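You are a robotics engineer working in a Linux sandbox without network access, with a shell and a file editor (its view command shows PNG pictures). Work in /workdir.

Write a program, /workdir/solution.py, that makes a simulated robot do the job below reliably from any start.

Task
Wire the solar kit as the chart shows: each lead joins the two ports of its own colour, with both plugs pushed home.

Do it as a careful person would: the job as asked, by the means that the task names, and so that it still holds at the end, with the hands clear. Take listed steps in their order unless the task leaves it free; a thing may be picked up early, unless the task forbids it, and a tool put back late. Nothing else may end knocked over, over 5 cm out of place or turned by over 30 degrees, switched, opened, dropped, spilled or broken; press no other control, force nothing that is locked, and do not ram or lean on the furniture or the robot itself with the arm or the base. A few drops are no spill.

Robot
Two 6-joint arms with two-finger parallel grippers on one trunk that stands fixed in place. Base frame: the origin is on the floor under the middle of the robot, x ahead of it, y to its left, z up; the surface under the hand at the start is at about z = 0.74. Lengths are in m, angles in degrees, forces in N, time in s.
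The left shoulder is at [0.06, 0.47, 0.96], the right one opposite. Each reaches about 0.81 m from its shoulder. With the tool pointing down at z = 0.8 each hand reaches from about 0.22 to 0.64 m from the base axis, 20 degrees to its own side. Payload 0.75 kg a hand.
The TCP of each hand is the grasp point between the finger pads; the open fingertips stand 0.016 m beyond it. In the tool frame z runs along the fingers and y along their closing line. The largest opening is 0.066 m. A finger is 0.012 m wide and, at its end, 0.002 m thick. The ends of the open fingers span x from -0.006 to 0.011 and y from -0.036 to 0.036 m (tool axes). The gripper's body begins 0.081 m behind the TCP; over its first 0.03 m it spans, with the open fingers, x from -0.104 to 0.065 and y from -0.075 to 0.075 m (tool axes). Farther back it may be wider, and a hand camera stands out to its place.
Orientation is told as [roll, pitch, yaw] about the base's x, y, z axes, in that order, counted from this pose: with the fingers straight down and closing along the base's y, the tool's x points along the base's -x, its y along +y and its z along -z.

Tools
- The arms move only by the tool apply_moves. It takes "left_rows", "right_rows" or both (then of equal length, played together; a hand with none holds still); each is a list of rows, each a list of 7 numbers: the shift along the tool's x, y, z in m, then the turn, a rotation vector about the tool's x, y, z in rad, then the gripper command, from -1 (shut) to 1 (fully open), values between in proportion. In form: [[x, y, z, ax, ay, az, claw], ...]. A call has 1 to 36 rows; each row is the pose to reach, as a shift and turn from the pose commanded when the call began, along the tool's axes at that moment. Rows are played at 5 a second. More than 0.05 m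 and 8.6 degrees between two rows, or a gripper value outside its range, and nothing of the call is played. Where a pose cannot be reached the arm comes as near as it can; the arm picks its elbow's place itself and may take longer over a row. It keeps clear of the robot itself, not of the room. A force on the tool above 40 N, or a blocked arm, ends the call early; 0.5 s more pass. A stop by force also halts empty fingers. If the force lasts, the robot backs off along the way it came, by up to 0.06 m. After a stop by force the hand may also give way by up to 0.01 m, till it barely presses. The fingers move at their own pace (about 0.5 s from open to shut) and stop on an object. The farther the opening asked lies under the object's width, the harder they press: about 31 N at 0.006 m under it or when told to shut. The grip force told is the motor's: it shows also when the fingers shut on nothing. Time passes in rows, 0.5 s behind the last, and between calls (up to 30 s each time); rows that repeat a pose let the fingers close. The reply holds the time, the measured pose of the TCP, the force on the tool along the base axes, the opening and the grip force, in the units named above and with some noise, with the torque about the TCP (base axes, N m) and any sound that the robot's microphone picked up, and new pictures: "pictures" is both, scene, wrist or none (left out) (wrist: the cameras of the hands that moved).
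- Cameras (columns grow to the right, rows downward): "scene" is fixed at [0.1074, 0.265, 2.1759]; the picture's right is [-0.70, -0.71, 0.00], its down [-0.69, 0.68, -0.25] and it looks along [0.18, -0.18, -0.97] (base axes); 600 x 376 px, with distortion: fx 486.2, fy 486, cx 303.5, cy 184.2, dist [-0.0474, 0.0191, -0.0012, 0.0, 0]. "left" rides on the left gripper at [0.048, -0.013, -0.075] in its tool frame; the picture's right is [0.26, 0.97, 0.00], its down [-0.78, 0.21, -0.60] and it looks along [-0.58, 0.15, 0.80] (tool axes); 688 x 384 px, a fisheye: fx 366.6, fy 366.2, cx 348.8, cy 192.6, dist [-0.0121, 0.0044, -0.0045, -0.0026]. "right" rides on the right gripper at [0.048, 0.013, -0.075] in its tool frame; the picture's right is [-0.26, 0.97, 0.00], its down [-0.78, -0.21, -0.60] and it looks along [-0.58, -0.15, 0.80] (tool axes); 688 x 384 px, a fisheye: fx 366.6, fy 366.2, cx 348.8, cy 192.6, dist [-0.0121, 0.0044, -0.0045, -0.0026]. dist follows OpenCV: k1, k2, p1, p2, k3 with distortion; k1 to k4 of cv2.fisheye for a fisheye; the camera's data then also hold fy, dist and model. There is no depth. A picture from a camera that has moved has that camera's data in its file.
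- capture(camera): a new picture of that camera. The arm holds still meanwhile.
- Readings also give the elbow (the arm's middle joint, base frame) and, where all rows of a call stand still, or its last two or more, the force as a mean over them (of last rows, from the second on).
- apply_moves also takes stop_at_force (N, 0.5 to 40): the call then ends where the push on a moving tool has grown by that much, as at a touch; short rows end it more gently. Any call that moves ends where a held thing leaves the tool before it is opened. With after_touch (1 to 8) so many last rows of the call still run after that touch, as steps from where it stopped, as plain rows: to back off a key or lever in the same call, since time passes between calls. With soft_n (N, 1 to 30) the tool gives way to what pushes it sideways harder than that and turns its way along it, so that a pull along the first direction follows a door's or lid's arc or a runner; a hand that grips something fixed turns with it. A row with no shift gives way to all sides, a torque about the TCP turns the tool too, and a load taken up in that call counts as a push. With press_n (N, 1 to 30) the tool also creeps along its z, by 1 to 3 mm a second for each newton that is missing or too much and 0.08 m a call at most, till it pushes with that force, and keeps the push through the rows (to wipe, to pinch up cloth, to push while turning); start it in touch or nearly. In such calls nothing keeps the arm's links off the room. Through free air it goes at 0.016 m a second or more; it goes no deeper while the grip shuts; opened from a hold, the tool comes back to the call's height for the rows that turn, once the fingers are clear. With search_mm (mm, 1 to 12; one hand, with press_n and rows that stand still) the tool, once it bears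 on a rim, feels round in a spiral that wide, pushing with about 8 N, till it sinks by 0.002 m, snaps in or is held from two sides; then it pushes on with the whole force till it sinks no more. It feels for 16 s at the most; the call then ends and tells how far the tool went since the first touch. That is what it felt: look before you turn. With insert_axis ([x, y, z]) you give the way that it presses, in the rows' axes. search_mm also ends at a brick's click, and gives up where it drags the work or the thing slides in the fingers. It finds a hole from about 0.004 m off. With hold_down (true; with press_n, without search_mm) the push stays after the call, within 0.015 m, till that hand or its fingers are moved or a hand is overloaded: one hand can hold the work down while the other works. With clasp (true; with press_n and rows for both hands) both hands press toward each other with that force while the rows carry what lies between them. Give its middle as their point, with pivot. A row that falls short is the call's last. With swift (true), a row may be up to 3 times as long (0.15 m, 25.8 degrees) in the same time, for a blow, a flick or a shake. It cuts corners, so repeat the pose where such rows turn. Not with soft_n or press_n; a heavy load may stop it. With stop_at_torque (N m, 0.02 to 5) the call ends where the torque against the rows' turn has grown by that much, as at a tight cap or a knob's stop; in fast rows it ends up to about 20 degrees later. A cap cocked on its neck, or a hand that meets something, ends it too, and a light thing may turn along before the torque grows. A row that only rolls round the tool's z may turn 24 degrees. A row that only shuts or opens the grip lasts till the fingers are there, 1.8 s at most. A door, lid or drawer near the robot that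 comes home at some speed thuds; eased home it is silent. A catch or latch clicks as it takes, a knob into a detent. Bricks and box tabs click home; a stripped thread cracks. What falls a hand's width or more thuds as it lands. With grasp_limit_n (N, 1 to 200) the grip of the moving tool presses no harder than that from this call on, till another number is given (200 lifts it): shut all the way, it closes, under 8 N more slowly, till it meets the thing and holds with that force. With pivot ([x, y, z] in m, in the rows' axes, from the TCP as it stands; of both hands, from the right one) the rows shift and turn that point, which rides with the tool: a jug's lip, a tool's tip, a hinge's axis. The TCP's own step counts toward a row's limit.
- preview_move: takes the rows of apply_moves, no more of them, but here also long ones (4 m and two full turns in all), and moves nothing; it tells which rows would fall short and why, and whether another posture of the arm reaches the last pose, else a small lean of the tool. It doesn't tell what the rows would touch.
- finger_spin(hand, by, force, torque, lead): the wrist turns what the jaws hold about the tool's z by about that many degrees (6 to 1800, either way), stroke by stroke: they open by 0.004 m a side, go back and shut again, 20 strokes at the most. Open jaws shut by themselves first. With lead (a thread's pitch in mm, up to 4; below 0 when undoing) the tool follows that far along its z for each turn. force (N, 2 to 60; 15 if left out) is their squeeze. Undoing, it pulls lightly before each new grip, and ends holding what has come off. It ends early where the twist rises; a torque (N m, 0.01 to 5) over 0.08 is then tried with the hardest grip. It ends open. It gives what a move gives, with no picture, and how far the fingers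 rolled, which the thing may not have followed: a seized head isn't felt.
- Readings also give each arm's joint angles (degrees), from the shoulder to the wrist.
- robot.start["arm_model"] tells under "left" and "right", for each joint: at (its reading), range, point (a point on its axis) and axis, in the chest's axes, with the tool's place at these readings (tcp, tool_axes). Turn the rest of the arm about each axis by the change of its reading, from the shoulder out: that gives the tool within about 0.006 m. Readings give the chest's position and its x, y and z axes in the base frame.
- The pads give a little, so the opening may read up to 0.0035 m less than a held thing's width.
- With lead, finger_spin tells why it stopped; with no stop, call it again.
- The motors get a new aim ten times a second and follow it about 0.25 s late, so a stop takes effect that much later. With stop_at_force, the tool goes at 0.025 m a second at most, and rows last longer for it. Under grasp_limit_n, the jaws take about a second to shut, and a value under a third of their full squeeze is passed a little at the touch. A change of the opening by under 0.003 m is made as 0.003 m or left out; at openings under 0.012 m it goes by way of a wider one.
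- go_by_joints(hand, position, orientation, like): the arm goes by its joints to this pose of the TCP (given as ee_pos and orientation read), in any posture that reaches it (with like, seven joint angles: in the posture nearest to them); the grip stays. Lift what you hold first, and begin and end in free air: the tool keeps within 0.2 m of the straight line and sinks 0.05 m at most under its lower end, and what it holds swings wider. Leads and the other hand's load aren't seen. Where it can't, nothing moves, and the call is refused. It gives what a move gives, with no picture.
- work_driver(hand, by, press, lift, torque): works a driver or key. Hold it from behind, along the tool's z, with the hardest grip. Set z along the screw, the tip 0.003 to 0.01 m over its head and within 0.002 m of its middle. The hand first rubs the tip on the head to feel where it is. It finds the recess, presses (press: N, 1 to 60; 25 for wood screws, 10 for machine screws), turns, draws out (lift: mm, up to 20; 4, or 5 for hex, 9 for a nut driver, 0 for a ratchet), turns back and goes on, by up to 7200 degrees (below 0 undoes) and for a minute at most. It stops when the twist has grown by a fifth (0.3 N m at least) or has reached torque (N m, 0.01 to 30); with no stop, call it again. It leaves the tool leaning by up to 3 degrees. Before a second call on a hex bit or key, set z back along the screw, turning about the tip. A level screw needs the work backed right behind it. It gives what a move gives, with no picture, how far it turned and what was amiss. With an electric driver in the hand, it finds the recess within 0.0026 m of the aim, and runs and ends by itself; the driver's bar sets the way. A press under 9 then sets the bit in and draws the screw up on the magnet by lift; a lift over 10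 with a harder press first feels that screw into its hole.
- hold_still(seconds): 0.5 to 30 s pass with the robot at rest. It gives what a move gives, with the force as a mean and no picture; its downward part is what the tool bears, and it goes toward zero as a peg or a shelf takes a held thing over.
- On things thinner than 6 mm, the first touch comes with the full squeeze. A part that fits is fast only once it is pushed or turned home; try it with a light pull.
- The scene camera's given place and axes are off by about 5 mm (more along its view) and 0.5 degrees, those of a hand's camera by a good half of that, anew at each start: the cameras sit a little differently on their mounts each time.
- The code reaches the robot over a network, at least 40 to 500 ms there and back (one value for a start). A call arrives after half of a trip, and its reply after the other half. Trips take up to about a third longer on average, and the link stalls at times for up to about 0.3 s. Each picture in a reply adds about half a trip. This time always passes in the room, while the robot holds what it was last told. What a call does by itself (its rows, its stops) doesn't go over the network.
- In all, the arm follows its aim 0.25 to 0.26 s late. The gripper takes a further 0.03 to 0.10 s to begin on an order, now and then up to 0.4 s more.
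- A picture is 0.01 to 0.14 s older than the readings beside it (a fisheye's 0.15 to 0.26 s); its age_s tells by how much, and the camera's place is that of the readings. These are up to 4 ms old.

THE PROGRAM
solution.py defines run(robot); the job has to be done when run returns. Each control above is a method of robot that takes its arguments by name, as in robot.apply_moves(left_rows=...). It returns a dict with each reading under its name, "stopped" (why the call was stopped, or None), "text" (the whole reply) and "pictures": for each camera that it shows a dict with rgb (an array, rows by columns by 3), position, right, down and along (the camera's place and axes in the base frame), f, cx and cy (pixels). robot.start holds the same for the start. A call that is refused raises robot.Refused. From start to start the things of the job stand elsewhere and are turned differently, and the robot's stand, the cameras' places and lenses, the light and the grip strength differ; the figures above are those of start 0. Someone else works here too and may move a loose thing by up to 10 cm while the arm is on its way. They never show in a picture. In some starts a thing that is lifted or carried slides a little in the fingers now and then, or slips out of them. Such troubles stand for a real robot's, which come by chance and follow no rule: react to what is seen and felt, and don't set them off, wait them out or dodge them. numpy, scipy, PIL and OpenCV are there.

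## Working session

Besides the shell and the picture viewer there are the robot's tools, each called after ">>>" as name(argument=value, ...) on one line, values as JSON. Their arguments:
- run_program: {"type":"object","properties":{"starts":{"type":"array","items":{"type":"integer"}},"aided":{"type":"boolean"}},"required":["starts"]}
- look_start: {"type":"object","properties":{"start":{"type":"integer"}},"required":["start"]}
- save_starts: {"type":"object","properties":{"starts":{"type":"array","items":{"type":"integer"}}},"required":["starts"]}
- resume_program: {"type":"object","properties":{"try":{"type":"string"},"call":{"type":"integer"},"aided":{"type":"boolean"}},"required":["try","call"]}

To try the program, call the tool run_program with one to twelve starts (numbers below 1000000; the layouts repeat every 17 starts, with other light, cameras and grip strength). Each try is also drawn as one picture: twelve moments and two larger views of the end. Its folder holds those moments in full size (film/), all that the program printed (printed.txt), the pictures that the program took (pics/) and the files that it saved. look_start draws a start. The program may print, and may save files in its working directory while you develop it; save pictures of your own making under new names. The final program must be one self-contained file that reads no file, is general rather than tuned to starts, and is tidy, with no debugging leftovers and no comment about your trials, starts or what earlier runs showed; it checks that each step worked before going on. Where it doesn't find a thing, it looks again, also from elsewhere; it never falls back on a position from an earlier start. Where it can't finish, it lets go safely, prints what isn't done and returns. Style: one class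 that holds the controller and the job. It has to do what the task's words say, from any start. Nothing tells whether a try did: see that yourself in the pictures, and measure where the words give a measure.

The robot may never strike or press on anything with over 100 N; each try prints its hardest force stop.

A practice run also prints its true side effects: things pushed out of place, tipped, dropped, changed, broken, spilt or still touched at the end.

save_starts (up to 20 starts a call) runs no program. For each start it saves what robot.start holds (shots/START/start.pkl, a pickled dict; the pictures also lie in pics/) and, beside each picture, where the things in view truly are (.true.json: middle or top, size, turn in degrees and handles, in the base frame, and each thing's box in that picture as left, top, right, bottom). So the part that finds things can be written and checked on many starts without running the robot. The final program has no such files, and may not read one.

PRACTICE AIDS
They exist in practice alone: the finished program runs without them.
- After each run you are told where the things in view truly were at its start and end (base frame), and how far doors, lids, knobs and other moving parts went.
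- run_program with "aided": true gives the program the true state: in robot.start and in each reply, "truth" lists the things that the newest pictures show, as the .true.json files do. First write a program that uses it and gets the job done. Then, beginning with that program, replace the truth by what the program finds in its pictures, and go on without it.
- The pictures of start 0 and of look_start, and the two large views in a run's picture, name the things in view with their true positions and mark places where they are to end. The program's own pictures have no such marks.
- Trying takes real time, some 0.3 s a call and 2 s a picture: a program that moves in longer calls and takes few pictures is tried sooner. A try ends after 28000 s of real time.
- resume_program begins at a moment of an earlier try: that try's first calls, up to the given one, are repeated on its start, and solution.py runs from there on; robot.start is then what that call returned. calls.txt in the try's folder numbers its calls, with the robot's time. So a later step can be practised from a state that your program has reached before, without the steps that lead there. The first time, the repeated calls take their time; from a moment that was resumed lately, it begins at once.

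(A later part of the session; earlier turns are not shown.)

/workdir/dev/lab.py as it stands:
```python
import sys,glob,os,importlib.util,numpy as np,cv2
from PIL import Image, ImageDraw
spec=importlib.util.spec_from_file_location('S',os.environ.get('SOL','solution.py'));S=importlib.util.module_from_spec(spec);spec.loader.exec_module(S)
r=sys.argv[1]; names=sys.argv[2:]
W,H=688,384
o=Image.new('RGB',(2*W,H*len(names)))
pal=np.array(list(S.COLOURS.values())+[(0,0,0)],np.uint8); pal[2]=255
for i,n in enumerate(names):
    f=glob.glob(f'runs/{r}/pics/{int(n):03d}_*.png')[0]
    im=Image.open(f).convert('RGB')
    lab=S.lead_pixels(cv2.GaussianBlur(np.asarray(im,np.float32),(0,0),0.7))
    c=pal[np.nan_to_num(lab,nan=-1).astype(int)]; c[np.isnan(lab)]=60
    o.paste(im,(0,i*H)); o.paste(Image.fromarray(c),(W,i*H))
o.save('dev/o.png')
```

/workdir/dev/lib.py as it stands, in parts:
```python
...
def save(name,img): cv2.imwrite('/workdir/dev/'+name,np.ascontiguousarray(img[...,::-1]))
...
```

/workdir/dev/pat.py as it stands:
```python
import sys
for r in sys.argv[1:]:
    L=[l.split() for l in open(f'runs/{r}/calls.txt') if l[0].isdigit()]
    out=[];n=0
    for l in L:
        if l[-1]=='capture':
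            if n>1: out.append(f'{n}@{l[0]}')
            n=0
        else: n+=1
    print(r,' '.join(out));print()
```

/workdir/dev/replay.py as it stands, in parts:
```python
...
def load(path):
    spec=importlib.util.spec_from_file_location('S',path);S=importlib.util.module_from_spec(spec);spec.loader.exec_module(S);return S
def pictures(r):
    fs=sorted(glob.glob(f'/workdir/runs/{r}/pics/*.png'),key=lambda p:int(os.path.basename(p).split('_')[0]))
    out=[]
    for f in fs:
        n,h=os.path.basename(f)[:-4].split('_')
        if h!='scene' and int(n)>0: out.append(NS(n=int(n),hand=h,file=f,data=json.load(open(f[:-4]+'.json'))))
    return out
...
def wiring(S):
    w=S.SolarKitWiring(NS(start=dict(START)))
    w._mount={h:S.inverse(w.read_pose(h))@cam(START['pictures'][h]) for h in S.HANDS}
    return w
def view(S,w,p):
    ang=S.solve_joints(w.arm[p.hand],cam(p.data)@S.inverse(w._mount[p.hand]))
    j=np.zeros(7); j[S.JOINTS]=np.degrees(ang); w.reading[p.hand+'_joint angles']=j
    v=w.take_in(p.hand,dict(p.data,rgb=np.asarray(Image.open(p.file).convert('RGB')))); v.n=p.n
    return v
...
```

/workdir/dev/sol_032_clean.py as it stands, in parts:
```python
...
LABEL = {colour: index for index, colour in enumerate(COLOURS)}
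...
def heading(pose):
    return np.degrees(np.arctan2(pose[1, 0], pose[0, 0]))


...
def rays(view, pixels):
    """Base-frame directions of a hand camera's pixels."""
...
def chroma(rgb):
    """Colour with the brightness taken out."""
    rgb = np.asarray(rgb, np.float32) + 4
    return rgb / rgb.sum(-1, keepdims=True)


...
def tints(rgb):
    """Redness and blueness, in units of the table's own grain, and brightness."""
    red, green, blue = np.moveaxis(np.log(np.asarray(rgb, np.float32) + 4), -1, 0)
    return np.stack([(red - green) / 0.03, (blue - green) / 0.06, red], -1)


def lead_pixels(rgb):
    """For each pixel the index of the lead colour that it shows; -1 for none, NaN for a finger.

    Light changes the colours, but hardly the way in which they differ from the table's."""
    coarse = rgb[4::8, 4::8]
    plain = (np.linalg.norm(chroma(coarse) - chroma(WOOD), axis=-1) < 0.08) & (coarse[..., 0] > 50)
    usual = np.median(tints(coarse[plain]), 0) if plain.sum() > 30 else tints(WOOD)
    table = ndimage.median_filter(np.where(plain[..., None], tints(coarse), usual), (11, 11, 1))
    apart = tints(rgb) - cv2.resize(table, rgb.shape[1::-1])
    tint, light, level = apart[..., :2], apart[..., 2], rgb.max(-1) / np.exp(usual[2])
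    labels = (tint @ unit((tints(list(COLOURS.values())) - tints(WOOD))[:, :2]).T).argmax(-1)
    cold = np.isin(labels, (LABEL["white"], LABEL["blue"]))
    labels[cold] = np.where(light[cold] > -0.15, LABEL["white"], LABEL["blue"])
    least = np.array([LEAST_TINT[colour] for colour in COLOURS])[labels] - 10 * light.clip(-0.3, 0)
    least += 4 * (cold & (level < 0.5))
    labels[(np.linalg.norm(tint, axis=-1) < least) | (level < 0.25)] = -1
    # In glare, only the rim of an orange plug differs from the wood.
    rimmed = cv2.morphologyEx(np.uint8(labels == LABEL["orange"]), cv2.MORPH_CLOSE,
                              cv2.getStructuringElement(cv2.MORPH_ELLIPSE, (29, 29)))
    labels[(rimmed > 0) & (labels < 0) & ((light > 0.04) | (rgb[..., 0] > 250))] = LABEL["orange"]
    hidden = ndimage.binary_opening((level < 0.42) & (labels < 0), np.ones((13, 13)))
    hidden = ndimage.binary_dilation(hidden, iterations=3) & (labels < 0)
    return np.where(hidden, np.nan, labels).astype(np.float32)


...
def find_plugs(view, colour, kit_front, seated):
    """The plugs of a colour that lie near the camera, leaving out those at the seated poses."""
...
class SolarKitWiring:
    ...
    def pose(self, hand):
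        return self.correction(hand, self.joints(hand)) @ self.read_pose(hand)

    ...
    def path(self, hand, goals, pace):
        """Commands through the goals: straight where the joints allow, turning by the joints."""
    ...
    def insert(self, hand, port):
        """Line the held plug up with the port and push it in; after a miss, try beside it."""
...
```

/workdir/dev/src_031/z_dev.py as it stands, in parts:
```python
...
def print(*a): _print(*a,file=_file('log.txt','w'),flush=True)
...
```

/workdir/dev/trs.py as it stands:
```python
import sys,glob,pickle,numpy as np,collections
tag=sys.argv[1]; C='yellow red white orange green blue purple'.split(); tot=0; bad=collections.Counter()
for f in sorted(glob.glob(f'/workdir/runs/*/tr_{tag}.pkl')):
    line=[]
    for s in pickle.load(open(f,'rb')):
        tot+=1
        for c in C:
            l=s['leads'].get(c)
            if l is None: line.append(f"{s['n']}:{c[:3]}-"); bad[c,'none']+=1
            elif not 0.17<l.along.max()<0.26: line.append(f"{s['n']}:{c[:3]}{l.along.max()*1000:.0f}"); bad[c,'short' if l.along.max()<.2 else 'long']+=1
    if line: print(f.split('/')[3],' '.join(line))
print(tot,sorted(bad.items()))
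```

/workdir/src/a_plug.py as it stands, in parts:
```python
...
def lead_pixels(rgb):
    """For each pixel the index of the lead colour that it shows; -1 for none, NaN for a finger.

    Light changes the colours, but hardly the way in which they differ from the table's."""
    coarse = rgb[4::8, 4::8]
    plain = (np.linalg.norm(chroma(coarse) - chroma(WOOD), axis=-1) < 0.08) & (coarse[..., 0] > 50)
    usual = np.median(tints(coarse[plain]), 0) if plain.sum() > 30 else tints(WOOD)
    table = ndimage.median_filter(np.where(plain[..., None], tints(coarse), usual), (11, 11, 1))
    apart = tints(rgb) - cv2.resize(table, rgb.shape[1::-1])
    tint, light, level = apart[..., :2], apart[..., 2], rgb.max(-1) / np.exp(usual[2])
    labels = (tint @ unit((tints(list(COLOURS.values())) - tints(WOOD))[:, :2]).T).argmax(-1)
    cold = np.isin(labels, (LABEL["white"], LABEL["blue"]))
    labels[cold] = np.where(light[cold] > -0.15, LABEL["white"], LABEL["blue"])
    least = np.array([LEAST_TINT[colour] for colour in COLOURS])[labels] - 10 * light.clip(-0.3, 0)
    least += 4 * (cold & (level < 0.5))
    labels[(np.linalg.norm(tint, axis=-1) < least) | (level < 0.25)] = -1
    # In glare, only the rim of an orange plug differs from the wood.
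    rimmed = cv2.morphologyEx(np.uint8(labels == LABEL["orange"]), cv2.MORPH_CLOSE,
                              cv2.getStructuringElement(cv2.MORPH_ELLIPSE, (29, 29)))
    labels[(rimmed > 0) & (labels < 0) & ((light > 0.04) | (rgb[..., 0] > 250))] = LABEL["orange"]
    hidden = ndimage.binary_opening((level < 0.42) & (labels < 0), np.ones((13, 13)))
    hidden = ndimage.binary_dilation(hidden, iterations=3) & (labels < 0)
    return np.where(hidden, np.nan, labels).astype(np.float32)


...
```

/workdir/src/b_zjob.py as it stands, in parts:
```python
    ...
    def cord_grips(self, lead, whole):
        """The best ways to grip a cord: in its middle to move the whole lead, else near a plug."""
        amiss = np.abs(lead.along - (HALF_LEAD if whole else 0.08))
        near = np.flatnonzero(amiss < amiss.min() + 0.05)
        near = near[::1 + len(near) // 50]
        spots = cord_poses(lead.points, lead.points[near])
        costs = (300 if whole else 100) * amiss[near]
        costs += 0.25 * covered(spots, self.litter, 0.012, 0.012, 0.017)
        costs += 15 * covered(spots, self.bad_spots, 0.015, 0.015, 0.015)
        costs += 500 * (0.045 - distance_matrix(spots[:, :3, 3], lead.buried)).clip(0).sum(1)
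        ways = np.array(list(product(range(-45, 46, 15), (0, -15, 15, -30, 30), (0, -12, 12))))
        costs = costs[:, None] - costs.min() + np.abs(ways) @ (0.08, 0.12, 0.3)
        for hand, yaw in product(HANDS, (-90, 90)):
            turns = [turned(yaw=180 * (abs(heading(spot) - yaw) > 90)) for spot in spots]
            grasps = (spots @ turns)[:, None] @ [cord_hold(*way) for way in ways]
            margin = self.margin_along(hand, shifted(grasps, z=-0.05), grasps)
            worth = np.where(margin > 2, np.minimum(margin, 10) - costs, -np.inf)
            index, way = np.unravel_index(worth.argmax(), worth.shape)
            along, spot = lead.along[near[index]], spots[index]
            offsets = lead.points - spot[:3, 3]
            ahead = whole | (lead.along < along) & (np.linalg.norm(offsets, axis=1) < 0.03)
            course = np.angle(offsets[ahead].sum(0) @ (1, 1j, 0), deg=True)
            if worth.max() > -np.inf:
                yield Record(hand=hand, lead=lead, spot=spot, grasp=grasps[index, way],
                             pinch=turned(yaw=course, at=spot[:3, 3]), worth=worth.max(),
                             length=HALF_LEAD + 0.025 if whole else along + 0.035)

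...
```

View /workdir/dev/o.png

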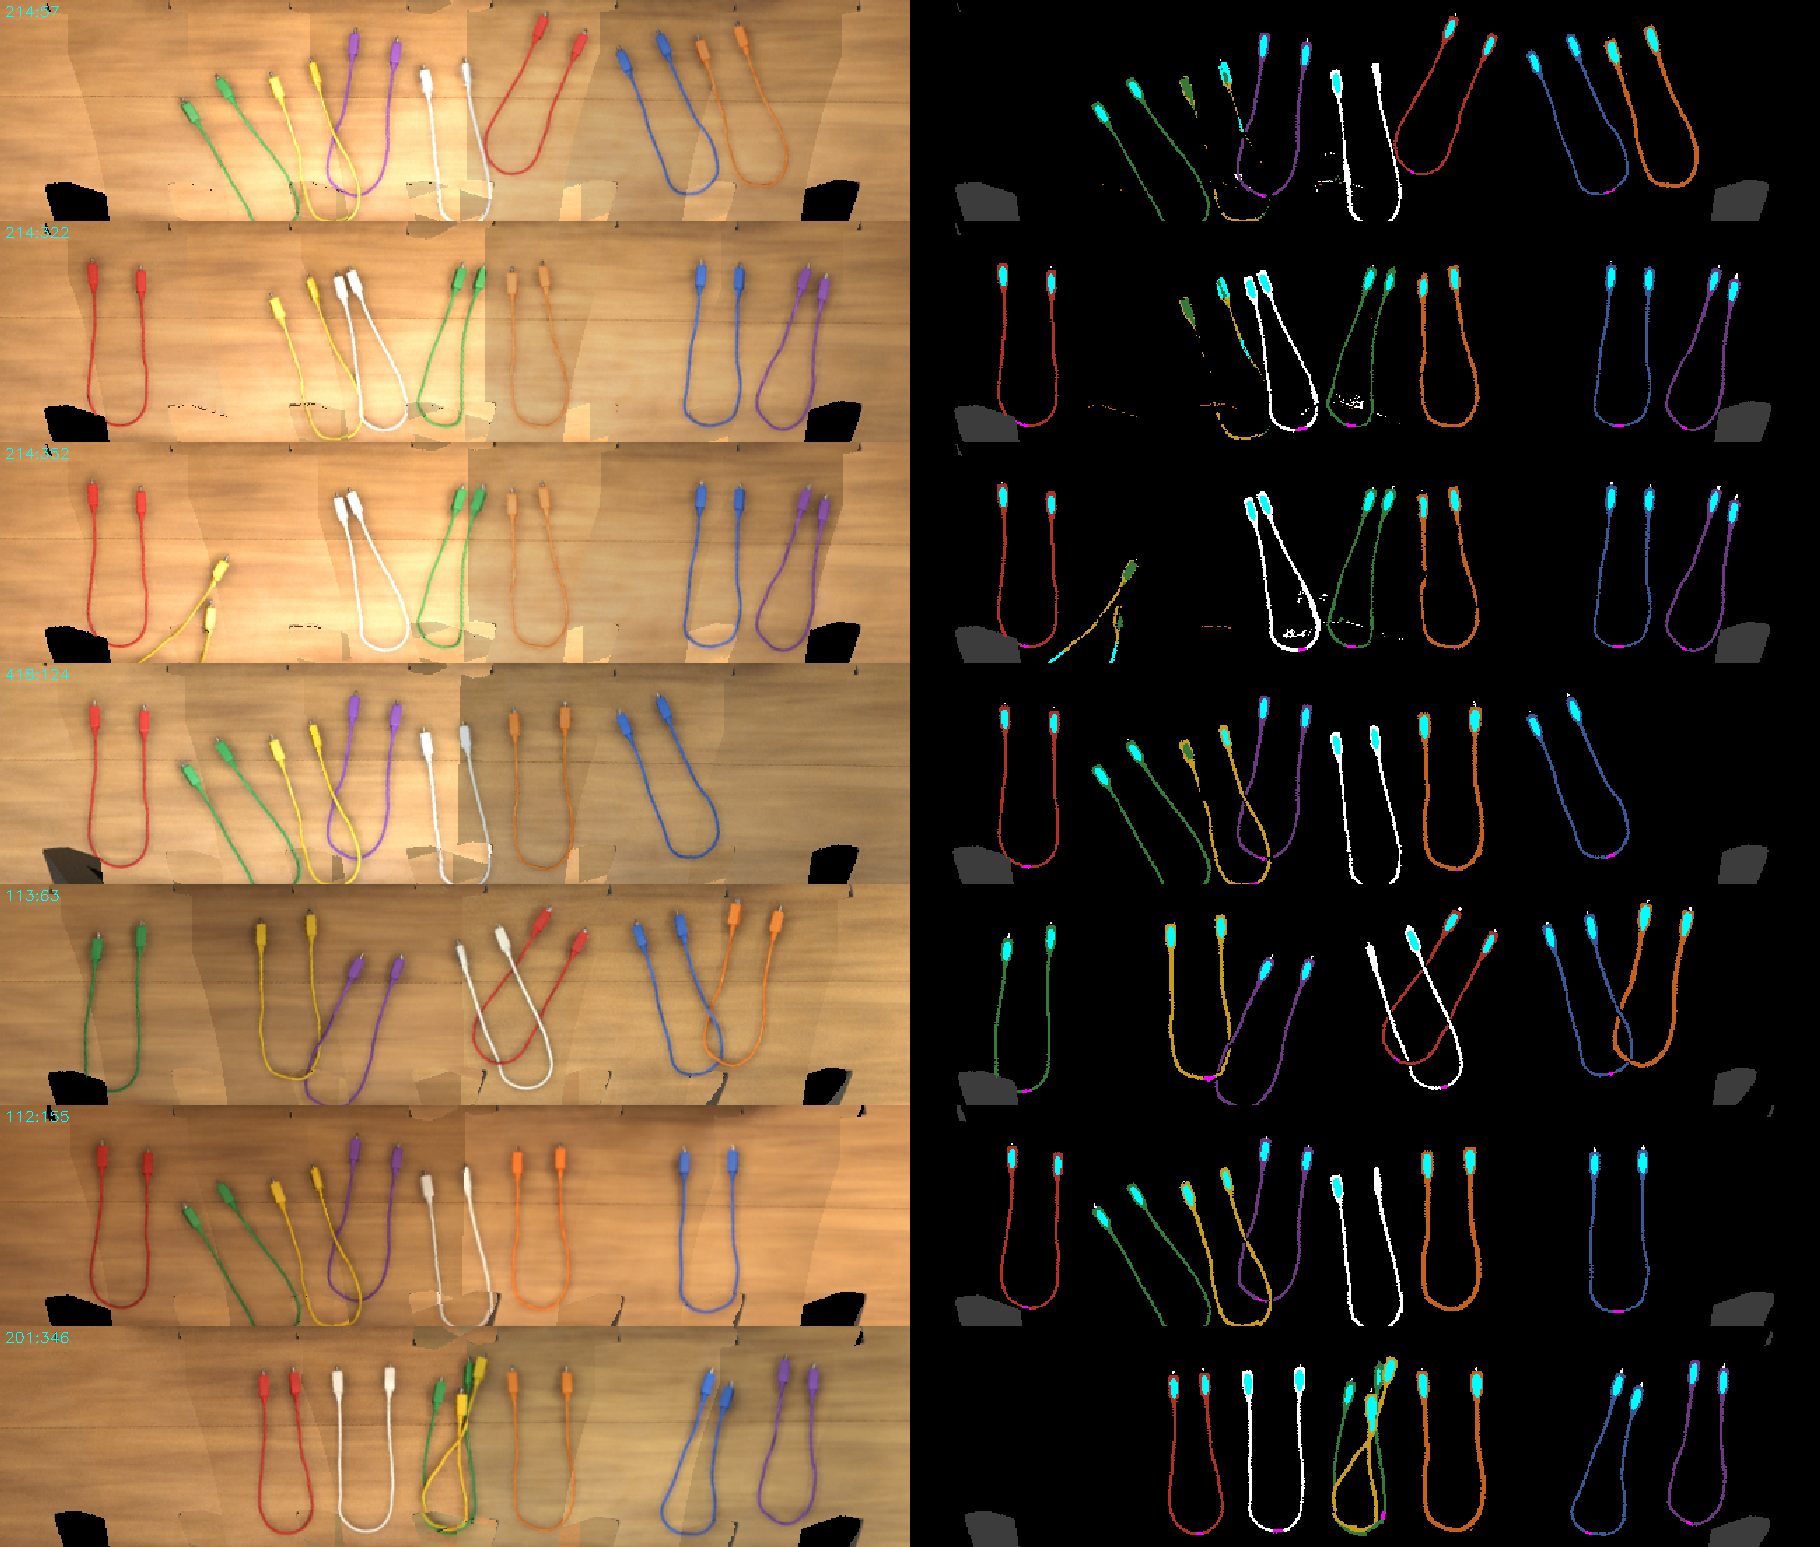

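```bash
cd /workdir && cat > /tmp/px.py <<'E'
import sys; sys.path.insert(0,'/workdir/dev')
from replay import *
from scipy import ndimage
S=load('dev/sol_032_clean.py'); np.set_printoptions(suppress=True,precision=1,linewidth=200)
def parts(rgb):
    coarse = rgb[4::8, 4::8]
    plain = (np.linalg.norm(S.chroma(coarse) - S.chroma(S.WOOD), axis=-1) < 0.08) & (coarse[..., 0] > 50)
    usual = np.median(S.tints(coarse[plain]), 0)
    table = ndimage.median_filter(np.where(plain[..., None], S.tints(coarse), usual), (11, 11, 1))
    return S.tints(rgb) - cv2.resize(table, rgb.shape[1::-1]), plain
def im(r,n): return cv2.GaussianBlur(np.asarray(Image.open(glob.glob(f'runs/{r}/pics/{n:03d}_*.png')[0]).convert('RGB'),np.float32),(0,0),0.7)
a=im('038_start214',322); ap,plain=parts(a); lab=S.lead_pixels(a)
ys,xs=np.nonzero(lab[100:160,215:250]==2)
for y,x in list(zip(ys+100,xs+215))[::12]: print('speck',x,y,a[y,x],ap[y,x]*[1,1,10],plain[y//8,x//8])
for y in range(16,30): print('whitecord',a[y,260],ap[y,260]*[1,1,10],lab[y,260])
a=im('038_start214',325); ap,plain=parts(a); lab=S.lead_pixels(a)
for y in range(100,113): print('yel',a[y,290],ap[y,290]*[1,1,10],lab[y,290])
for y in range(160,175): print('yel2',a[y,280],ap[y,280]*[1,1,10],lab[y,280])
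for y in range(92,110,2): print('plug',a[y,378],ap[y,378]*[1,1,10],lab[y,378])
for y in range(250,268): print('gre',a[y,270],ap[y,270]*[1,1,10],lab[y,270])
E
python /tmp/px.py
```

```text
speck 242 108 [250.8 229.  167.2] [-6.5  1.8  0.5] False
speck 247 115 [254.9 243.  180.5] [-7.9  2.   0.6] False
speck 239 121 [245.6 231.  174.4] [-7.4  2.3  0.2] True
speck 242 124 [254.  245.4 183.2] [-8.3  2.1  0.6] False
speck 235 129 [251.4 239.8 180.8] [-7.9  2.3  0.5] False
speck 232 135 [251.6 238.  177.8] [-7.6  2.2  0.5] False
speck 235 137 [253.6 239.6 177.1] [-7.6  2.   0.6] False
speck 231 139 [254.5 238.3 176.3] [-7.3  2.   0.6] True
speck 238 141 [254.3 239.1 175.9] [-7.4  1.9  0.6] False
speck 235 143 [253.8 234.4 172.2] [-6.8  1.9  0.6] False
speck 235 144 [252.7 232.2 169.8] [-6.7  1.8  0.5] False
speck 227 146 [253.9 230.8 168.5] [-6.3  1.8  0.6] True
speck 229 147 [254.8 229.2 165. ] [-6.   1.6  0.6] True
speck 235 149 [254.4 229.3 165.6] [-6.   1.6  0.6] False
whitecord [254.8 216.9 152.4] [-2.   0.4  0.1] -1.0
whitecord [254.7 214.  150. ] [-1.5  0.3  0.1] -1.0
whitecord [254.5 209.4 146.8] [-0.8  0.3  0.1] -1.0
whitecord [254.  204.9 143.4] [-0.1  0.3  0.1] -1.0
whitecord [252.1 200.6 140.5] [ 0.4  0.3 -0. ] -1.0
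whitecord [248.4 198.4 143. ] [ 0.2  0.7 -0.2] -1.0
whitecord [246.8 204.  159.2] [-1.   2.  -0.2] -1.0
whitecord [250.5 224.2 193.9] [-3.6  3.7 -0.1] -1.0
whitecord [254.1 247.4 230.4] [-6.4  4.9  0.1] 2.0
whitecord [255.  253.9 241.2] [-7.2  5.2  0.1] 2.0
whitecord [254.9 250.3 227.5] [-6.7  4.5  0.1] 2.0
whitecord [252.6 233.2 188.1] [-4.8  2.5  0. ] -1.0
whitecord [247.9 211.3 149.8] [-2.2  0.5 -0.2] -1.0
whitecord [250.8 203.8 140. ] [-0.7 -0.1 -0. ] -1.0
yel [253.8 198.4 136.2] [ 0.2 -0.1 -0. ] -1.0
yel [254.1 195.7 134.4] [ 0.7 -0.1  0. ] -1.0
yel [254.2 194.4 134.2] [0.9 0.  0. ] -1.0
yel [253.8 193.3 133.4] [ 1.1  0.  -0. ] -1.0
yel [253.5 192.2 129.3] [ 1.3 -0.4 -0. ] -1.0
yel [251.6 191.2 118.5] [ 1.2 -1.7 -0.1] -1.0
yel [245.4 190.2 104.7] [ 0.6 -3.6 -0.3] -1.0
yel [244.5 204.6 111. ] [-1.9 -3.9 -0.4] -1.0
yel [251.9 233.  137.2] [-5.1 -2.6 -0.1] -1.0
yel [254.6 237.6 141.9] [-5.4 -2.4  0. ] -1.0
yel [252.8 221.  129.4] [-3.2 -2.7 -0.1] -1.0
yel [248.5 201.5 120.3] [-0.8 -2.3 -0.2] -1.0
yel [249.  192.9 122.9] [ 0.7 -1.3 -0.2] -1.0
yel2 [254.5 205.6 143.6] [-0.   0.2  0. ] -1.0
yel2 [253.6 202.7 139.6] [ 0.4 -0.1 -0. ] -1.0
yel2 [250.7 201.2 134.3] [ 0.3 -0.6 -0.1] -1.0
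yel2 [248.1 206.2 131.5] [-0.8 -1.3 -0.2] -1.0
yel2 [249.9 223.9 139.1] [-3.2 -1.8 -0.2] -1.0
yel2 [253.7 246.5 152.2] [-5.8 -1.9 -0. ] -1.0
yel2 [254.9 252.7 153.2] [-6.5 -2.2  0. ] -1.0
yel2 [254.  244.2 147.5] [-5.4 -2.2  0. ] -1.0
yel2 [251.1 221.5 134.2] [-2.6 -2.2 -0.1] -1.0
yel2 [250.1 203.9 127.7] [ 0.  -1.6 -0.1] -1.0
yel2 [251.9 196.7 129.2] [ 1.5 -0.8 -0.1] -1.0
yel2 [253.9 195.5 132.5] [ 2.  -0.3  0. ] -1.0
yel2 [253.8 193.4 132.2] [ 2.3 -0.2 -0. ] -1.0
yel2 [251.  188.9 127.5] [ 2.7 -0.4 -0.1] -1.0
yel2 [249.1 186.7 125.3] [ 2.9 -0.5 -0.2] -1.0
plug [171.7 118.5  48.8] [ 1.8 -6.9 -3.1] -1.0
plug [239.7 210.9  94. ] [-6.1 -5.9  0.2] -1.0
plug [255.  251.4 121.3] [-9.8 -4.7  0.8] 4.0
plug [254.6 254.8 130.1] [-10.3  -3.8   0.8] 4.0
plug [254.5 254.9 134.2] [-10.3  -3.3   0.8] 4.0
plug [254.3 254.  134.8] [-10.2  -3.2   0.8] 4.0
plug [254.9 249.  125.4] [-9.5 -4.1  0.9] 4.0
plug [244.9 205.6  97.6] [-4.5 -5.   0.5] 0.0
plug [229.  169.4  97.2] [-0.4 -1.9 -0.2] -1.0
gre [254.6 220.3 153.5] [-1.   0.3  0. ] -1.0
gre [254.9 219.6 152.3] [-0.9  0.2  0. ] -1.0
gre [254.8 217.3 149.4] [-0.6  0.1  0. ] -1.0
gre [254.5 214.3 146.6] [-0.2  0.   0. ] -1.0
gre [254.1 211.3 144.6] [0.2 0.  0. ] -1.0
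gre [254.5 209.8 143.2] [ 0.5 -0.   0. ] -1.0
gre [254.8 209.4 142.2] [ 0.6 -0.1  0. ] -1.0
gre [253.9 209.3 141.5] [ 0.5 -0.2  0. ] -1.0
gre [246.6 208.8 139.5] [-0.4 -0.3 -0.3] -1.0
gre [220.6 201.9 129.3] [-3.  -1.  -1.4] -1.0
gre [176.1 185.6 107.7] [-7.6 -2.6 -3.6] -1.0
gre [140.4 174.2  90.4] [-12.9  -4.4  -5.8] 4.0
gre [148.9 186.6 100.9] [-13.2  -3.7  -5.2] 4.0
gre [183.8 202.8 118.8] [-9.1 -2.4 -3.2] -1.0
gre [221.7 212.7 132.8] [-4.6 -1.4 -1.3] -1.0
gre [243.4 212.4 138.2] [-1.5 -0.8 -0.4] -1.0
gre [251.5 210.1 140.3] [-0.  -0.3 -0.1] -1.0
gre [254.3 209.3 141.8] [ 0.4 -0.1  0. ] -1.0
```

```bash
cd /workdir && python - <<'E'
import re
p='src/a_plug.py'; s=open(p).read()
old='''    labels[(np.linalg.norm(tint, axis=-1) < least) | (level < 0.25)] = -1
'''
new='''    labels[(np.linalg.norm(tint, axis=-1) < least) | (level < 0.25)] = -1
    # Where red is clipped, only the blueness tells yellow and white from the wood.
    clipped = (rgb[..., 0] > 240) & (tint[..., 0] < -2.5)
    labels[clipped & (tint[..., 1] < 2.7)] = -1
    labels[clipped & (tint[..., 1] < -1.5)] = LABEL["yellow"]
'''
assert old in s; open(p,'w').write(s.replace(old,new))
p='src/b_zjob.py'; s=open(p).read()
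old='''        near = np.flatnonzero(amiss < amiss.min() + 0.05)
'''
new='''        if amiss.min() > 0.06:
            return
        near = np.flatnonzero(amiss < amiss.min() + 0.05)
'''
assert old in s; open(p,'w').write(s.replace(old,new))
E
cat src/[ab]_*.py > dev/cand.py; SOL=dev/cand.py python dev/lab.py 038_start214 322 325 328 336
```

```text
(no output)
```

View /workdir/dev/o.png

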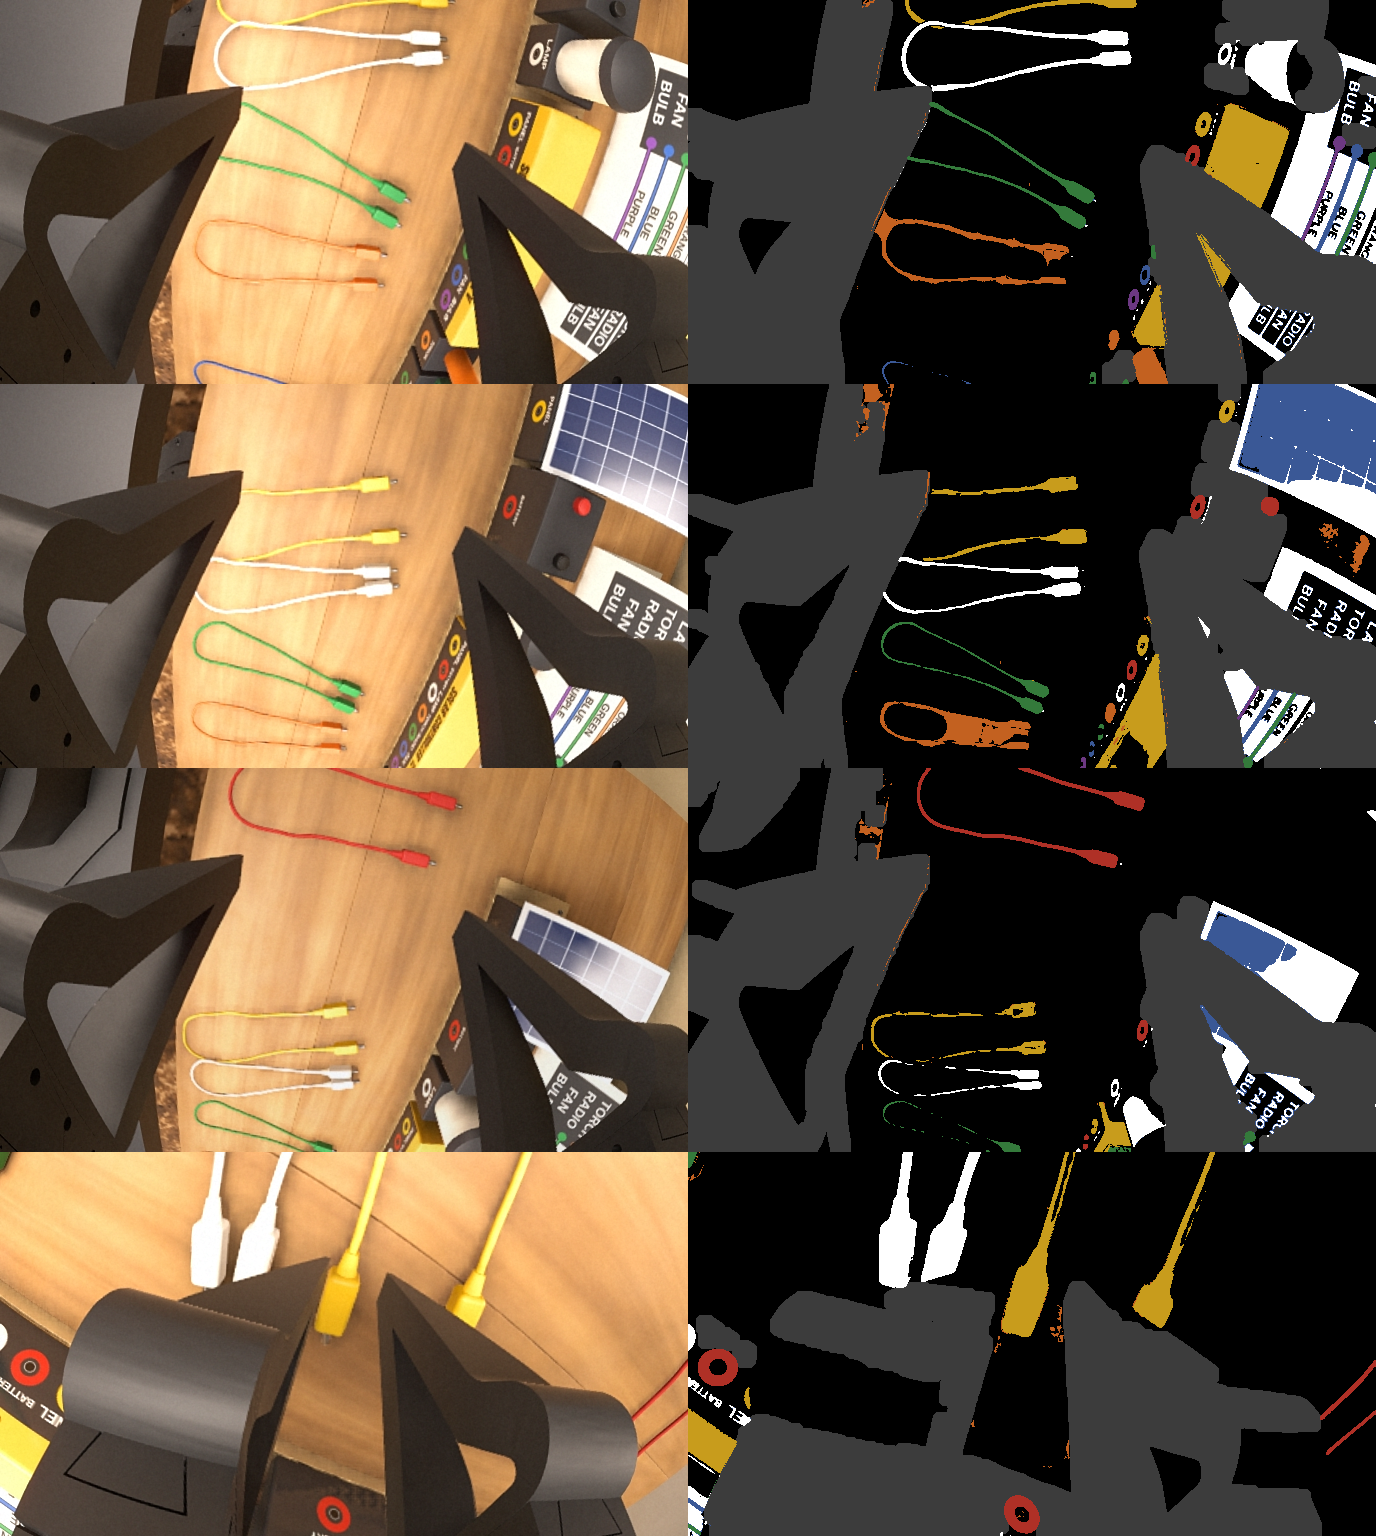

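```bash
cd /workdir && python - <<'E'
p='src/a_plug.py'; s=open(p).read()
old=s[s.index("    # Where red is clipped"):s.index("    # In glare, only the rim")]
new='''    # Where red is clipped, wood pales too: yellow is less blue than such wood, and white more.
    clipped, blueness = (rgb[..., 0] > 240) & (tint[..., 0] < -2.5), tint @ (0.27, 1)
    labels[clipped & (blueness < 1.1)] = -1
    labels[clipped & (blueness < -2.2)] = LABEL["yellow"]
'''
open(p,'w').write(s.replace(old,new))
E
cat src/[ab]_*.py > dev/cand.py
cat > dev/labdiff.py <<'E'
import sys; sys.path.insert(0,'/workdir/dev')
from replay import *
A,B=load('/workdir/dev/sol_032_clean.py'),load('/workdir/dev/cand.py')
for r in sys.argv[1:]:
    D=pickle.load(open(f'/workdir/runs/{r}/replay.pkl','rb')); w=wiring(A); vars(w).update(D['state'])
    for p in pictures(r)[14:260:3]:
        rgb=np.asarray(Image.open(p.file).convert('RGB'))
        if (rgb[...,0]>240).sum()<300: continue
        v=view(A,w,p); a=v.labels; b=B.lead_pixels(v.smooth)
        px=np.stack(np.meshgrid(np.arange(0,688,2),np.arange(0,384,2)),-1); d=A.rays(v,px); eye=v.pose[:3,3]
        t=(0.745-eye[2])/np.minimum(d[...,2],-1e-3); P=eye+d*t[...,None]; on=(P[...,0]>0.215)&(P[...,0]<0.5)&(np.abs(P[...,1])<0.63)
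        a,b=a[::2,::2][on],b[::2,::2][on]
        print(r,p.n,'%.2f'%eye[2],int(((a!=0)&(b==0)).sum()),int(((a==0)&(b!=0)).sum()),int(((a==2)&(b!=2)).sum()),int((b==0).sum()),int((b==2).sum()),flush=True)
E
R=$(cd runs; ls -d 026_* 027_* 032_* 038_*); time (echo $R | tr ' ' '\n' | OMP_NUM_THREADS=1 xargs -P2 -n 11 python dev/labdiff.py > dev/labdiff.txt); wc -l dev/labdiff.txt
echo "gain yellow"; sort -k4 -n -r dev/labdiff.txt | awk '!s[$1]++' | head -8; echo "lose yellow"; sort -k5 -n -r dev/labdiff.txt | awk '!s[$1]++' | head -5; echo "lose white";  sort -k6 -n -r dev/labdiff.txt | awk '!s[$1]++' | head -8
```

```text
1887 dev/labdiff.txt
gain yellow
038_start214 217 1.13 427 0 1 480 276
038_start418 276 1.12 226 0 0 479 495
038_start721 68 1.12 125 0 0 393 580
038_start212 42 1.12 113 0 0 293 0
027_start115 259 1.12 42 0 3 457 316
027_start106 161 1.12 36 0 0 269 73
026_start101 317 1.12 31 0 0 183 316
032_start204 635 0.82 21 0 0 1499 0
lose yellow
038_start923 99 1.13 0 0 0 0 14
038_start822 98 1.12 0 0 0 0 502
038_start721 99 1.13 76 0 0 363 324
038_start620 99 1.12 0 0 0 530 144
038_start519 97 1.12 0 0 0 265 8
lose white
038_start214 747 0.99 0 0 11 0 71
027_start114 423 0.82 0 0 4 0 26
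027_start115 259 1.12 42 0 3 457 316
032_start201 768 0.99 0 0 2 369 512
038_start923 99 1.13 0 0 0 0 14
038_start822 98 1.12 0 0 0 0 502
038_start721 99 1.13 76 0 0 363 324
038_start620 99 1.12 0 0 0 530 144
real	4m19.916s
user	7m44.164s
sys	0m6.179s
```

```bash
cd /workdir && (OMP_NUM_THREADS=1 python dev/tr.py new dev/cand.py 038_start214 038_start212 & OMP_NUM_THREADS=1 python dev/tr.py new dev/cand.py 038_start418 038_start721 027_start115; wait); python dev/trs.py new
cat > /tmp/fp.py <<'E'
import sys; sys.path.insert(0,'/workdir/dev')
from replay import *
np.set_printoptions(suppress=True,precision=3)
for sol in ('sol_032_clean','cand'):
    S=load(f'/workdir/dev/{sol}.py'); r='038_start214'
    D=pickle.load(open(f'/workdir/runs/{r}/replay.pkl','rb')); w=wiring(S); vars(w).update(D['state'])
    for p in pictures(r):
        if p.n in (325,336,355): print(sol,p.n,[(q.pose[:3,3],round(S.heading(q.pose)),round(q.score,2),round(q.crowding,2)) for q in S.find_plugs(view(S,w,p),'yellow',w.face[0,3],[])])
E
python /tmp/fp.py; python dev/pat.py 038_start215
```

```text
027_start115 91:whi508
038_start214 57:whi512 147:whi512 179:whi516 244:whi513 274:ora260 352:yel166 381:yel164 411:yel166 428:yel167 457:yel-
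038_start418 56:whi510
59 [(('orange', 'long'), 1), (('white', 'long'), 6), (('yellow', 'none'), 1), (('yellow', 'short'), 4)]
sol_032_clean 325 []
sol_032_clean 336 [(array([0.423, 0.202, 0.747]), 18, np.float32(1.0), np.float64(0.01))]
sol_032_clean 355 []
cand 325 [(array([0.423, 0.202, 0.747]), 18, np.float32(0.91), np.float64(0.0)), (array([0.397, 0.254, 0.747]), 21, np.float32(0.99), np.float64(0.0))]
cand 336 [(array([0.423, 0.202, 0.747]), 18, np.float32(1.0), np.float64(0.01))]
cand 355 []
038_start215 2@24 2@37 14@52 2@65 14@80 2@93 14@108 14@135 2@148 14@163 15@191 2@204 14@219 2@232 15@248 14@275 2@288 14@303 14@330 2@343 15@359 15@387 14@414 15@442 15@470 2@483 14@498 2@511 15@527 2@540 14@555 5@575 13@589 5@599 13@613 2@616 5@624 14@639 5@649 15@665 14@680 5@690 16@707 2@714 2@727 13@741 2@754 2@757 10@768 14@783 7@793 5@803 14@818 2@825 2@838 8@847 2@850 2@863 14@878 2@891 2@894 10@905 14@920 2@925 15@953 6@974 14@989 5@999 14@1014 2@1019 14@1046 5@1066 15@1082 5@1092 13@1106 2@1111 14@1138 6@1159 13@1173 5@1185 13@1199 9@1211 9@1223 9@1235 10@1248 10@1261 10@1274 2@1277 8@1286 2@1289 9@1299 2@1302 8@1311 2@1314 8@1323 2@1326 10@1337 10@1350 9@1362 9@1374
```

View /workdir/runs/038_start215/film.png

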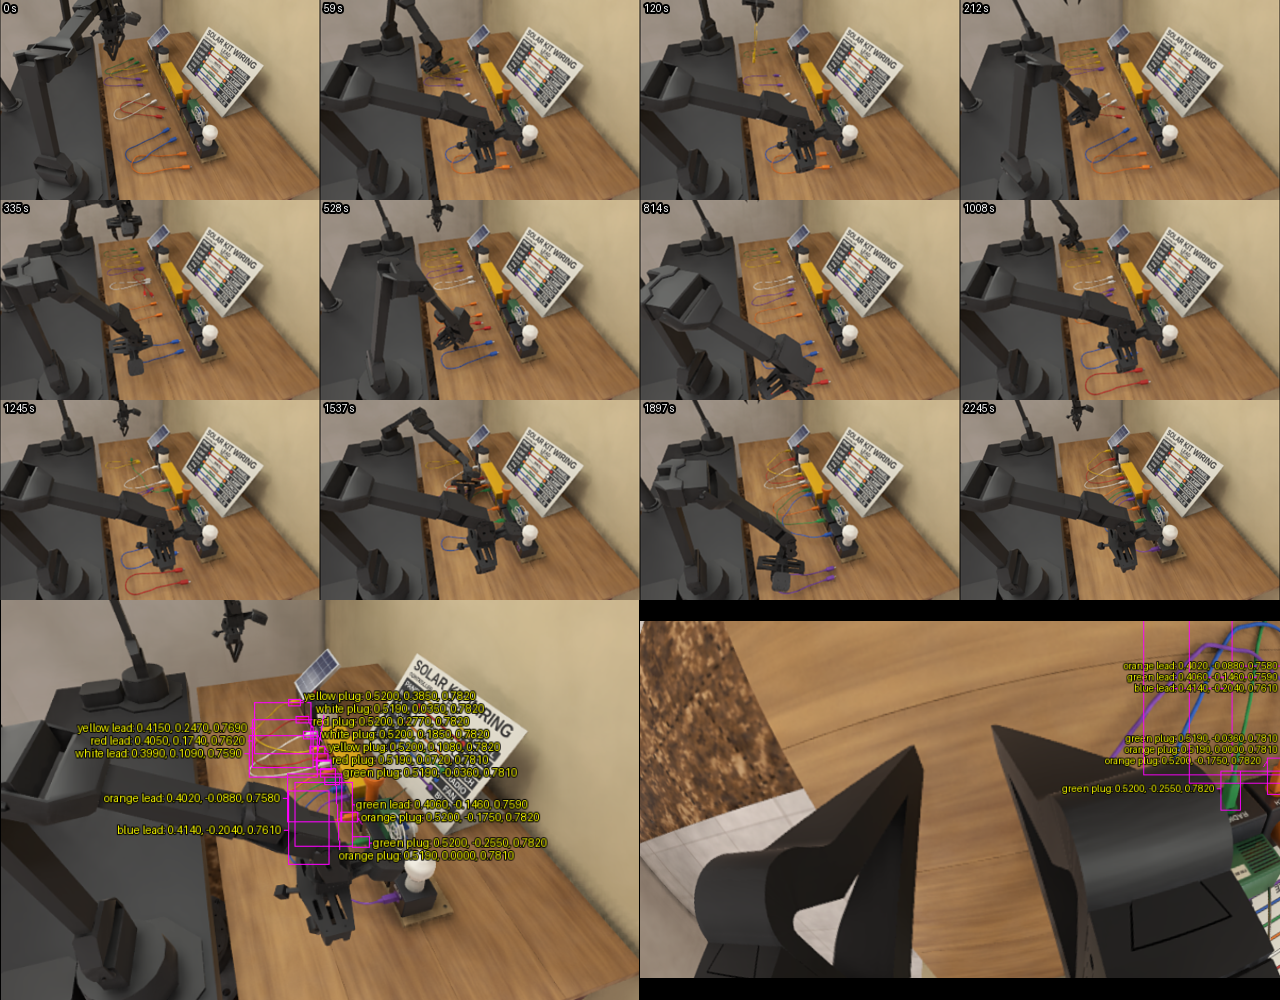

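```bash
cd /workdir && cat > dev/seq.py <<'E'
import sys,glob,pickle,numpy as np,cv2
from PIL import Image
tag,r=sys.argv[1:3]; ims=[]
for s in pickle.load(open(glob.glob(f'/workdir/runs/*start{r}/tr_{tag}.pkl')[-1],'rb')):
    im=np.ascontiguousarray(np.rot90(s['rgb'],1)[:150,::-1][:, 40:610]); cv2.putText(im,str(s['n']),(4,14),0,0.5,(0,255,255),1); ims.append(im)
while len(ims)%3: ims.append(0*ims[0])
k=len(ims)//3
Image.fromarray(np.hstack([np.vstack(ims[i*k:i*k+k]) for i in range(3)])).save('/workdir/dev/o.png')
E
python dev/seq.py old 215
```

```text
(no output)
```

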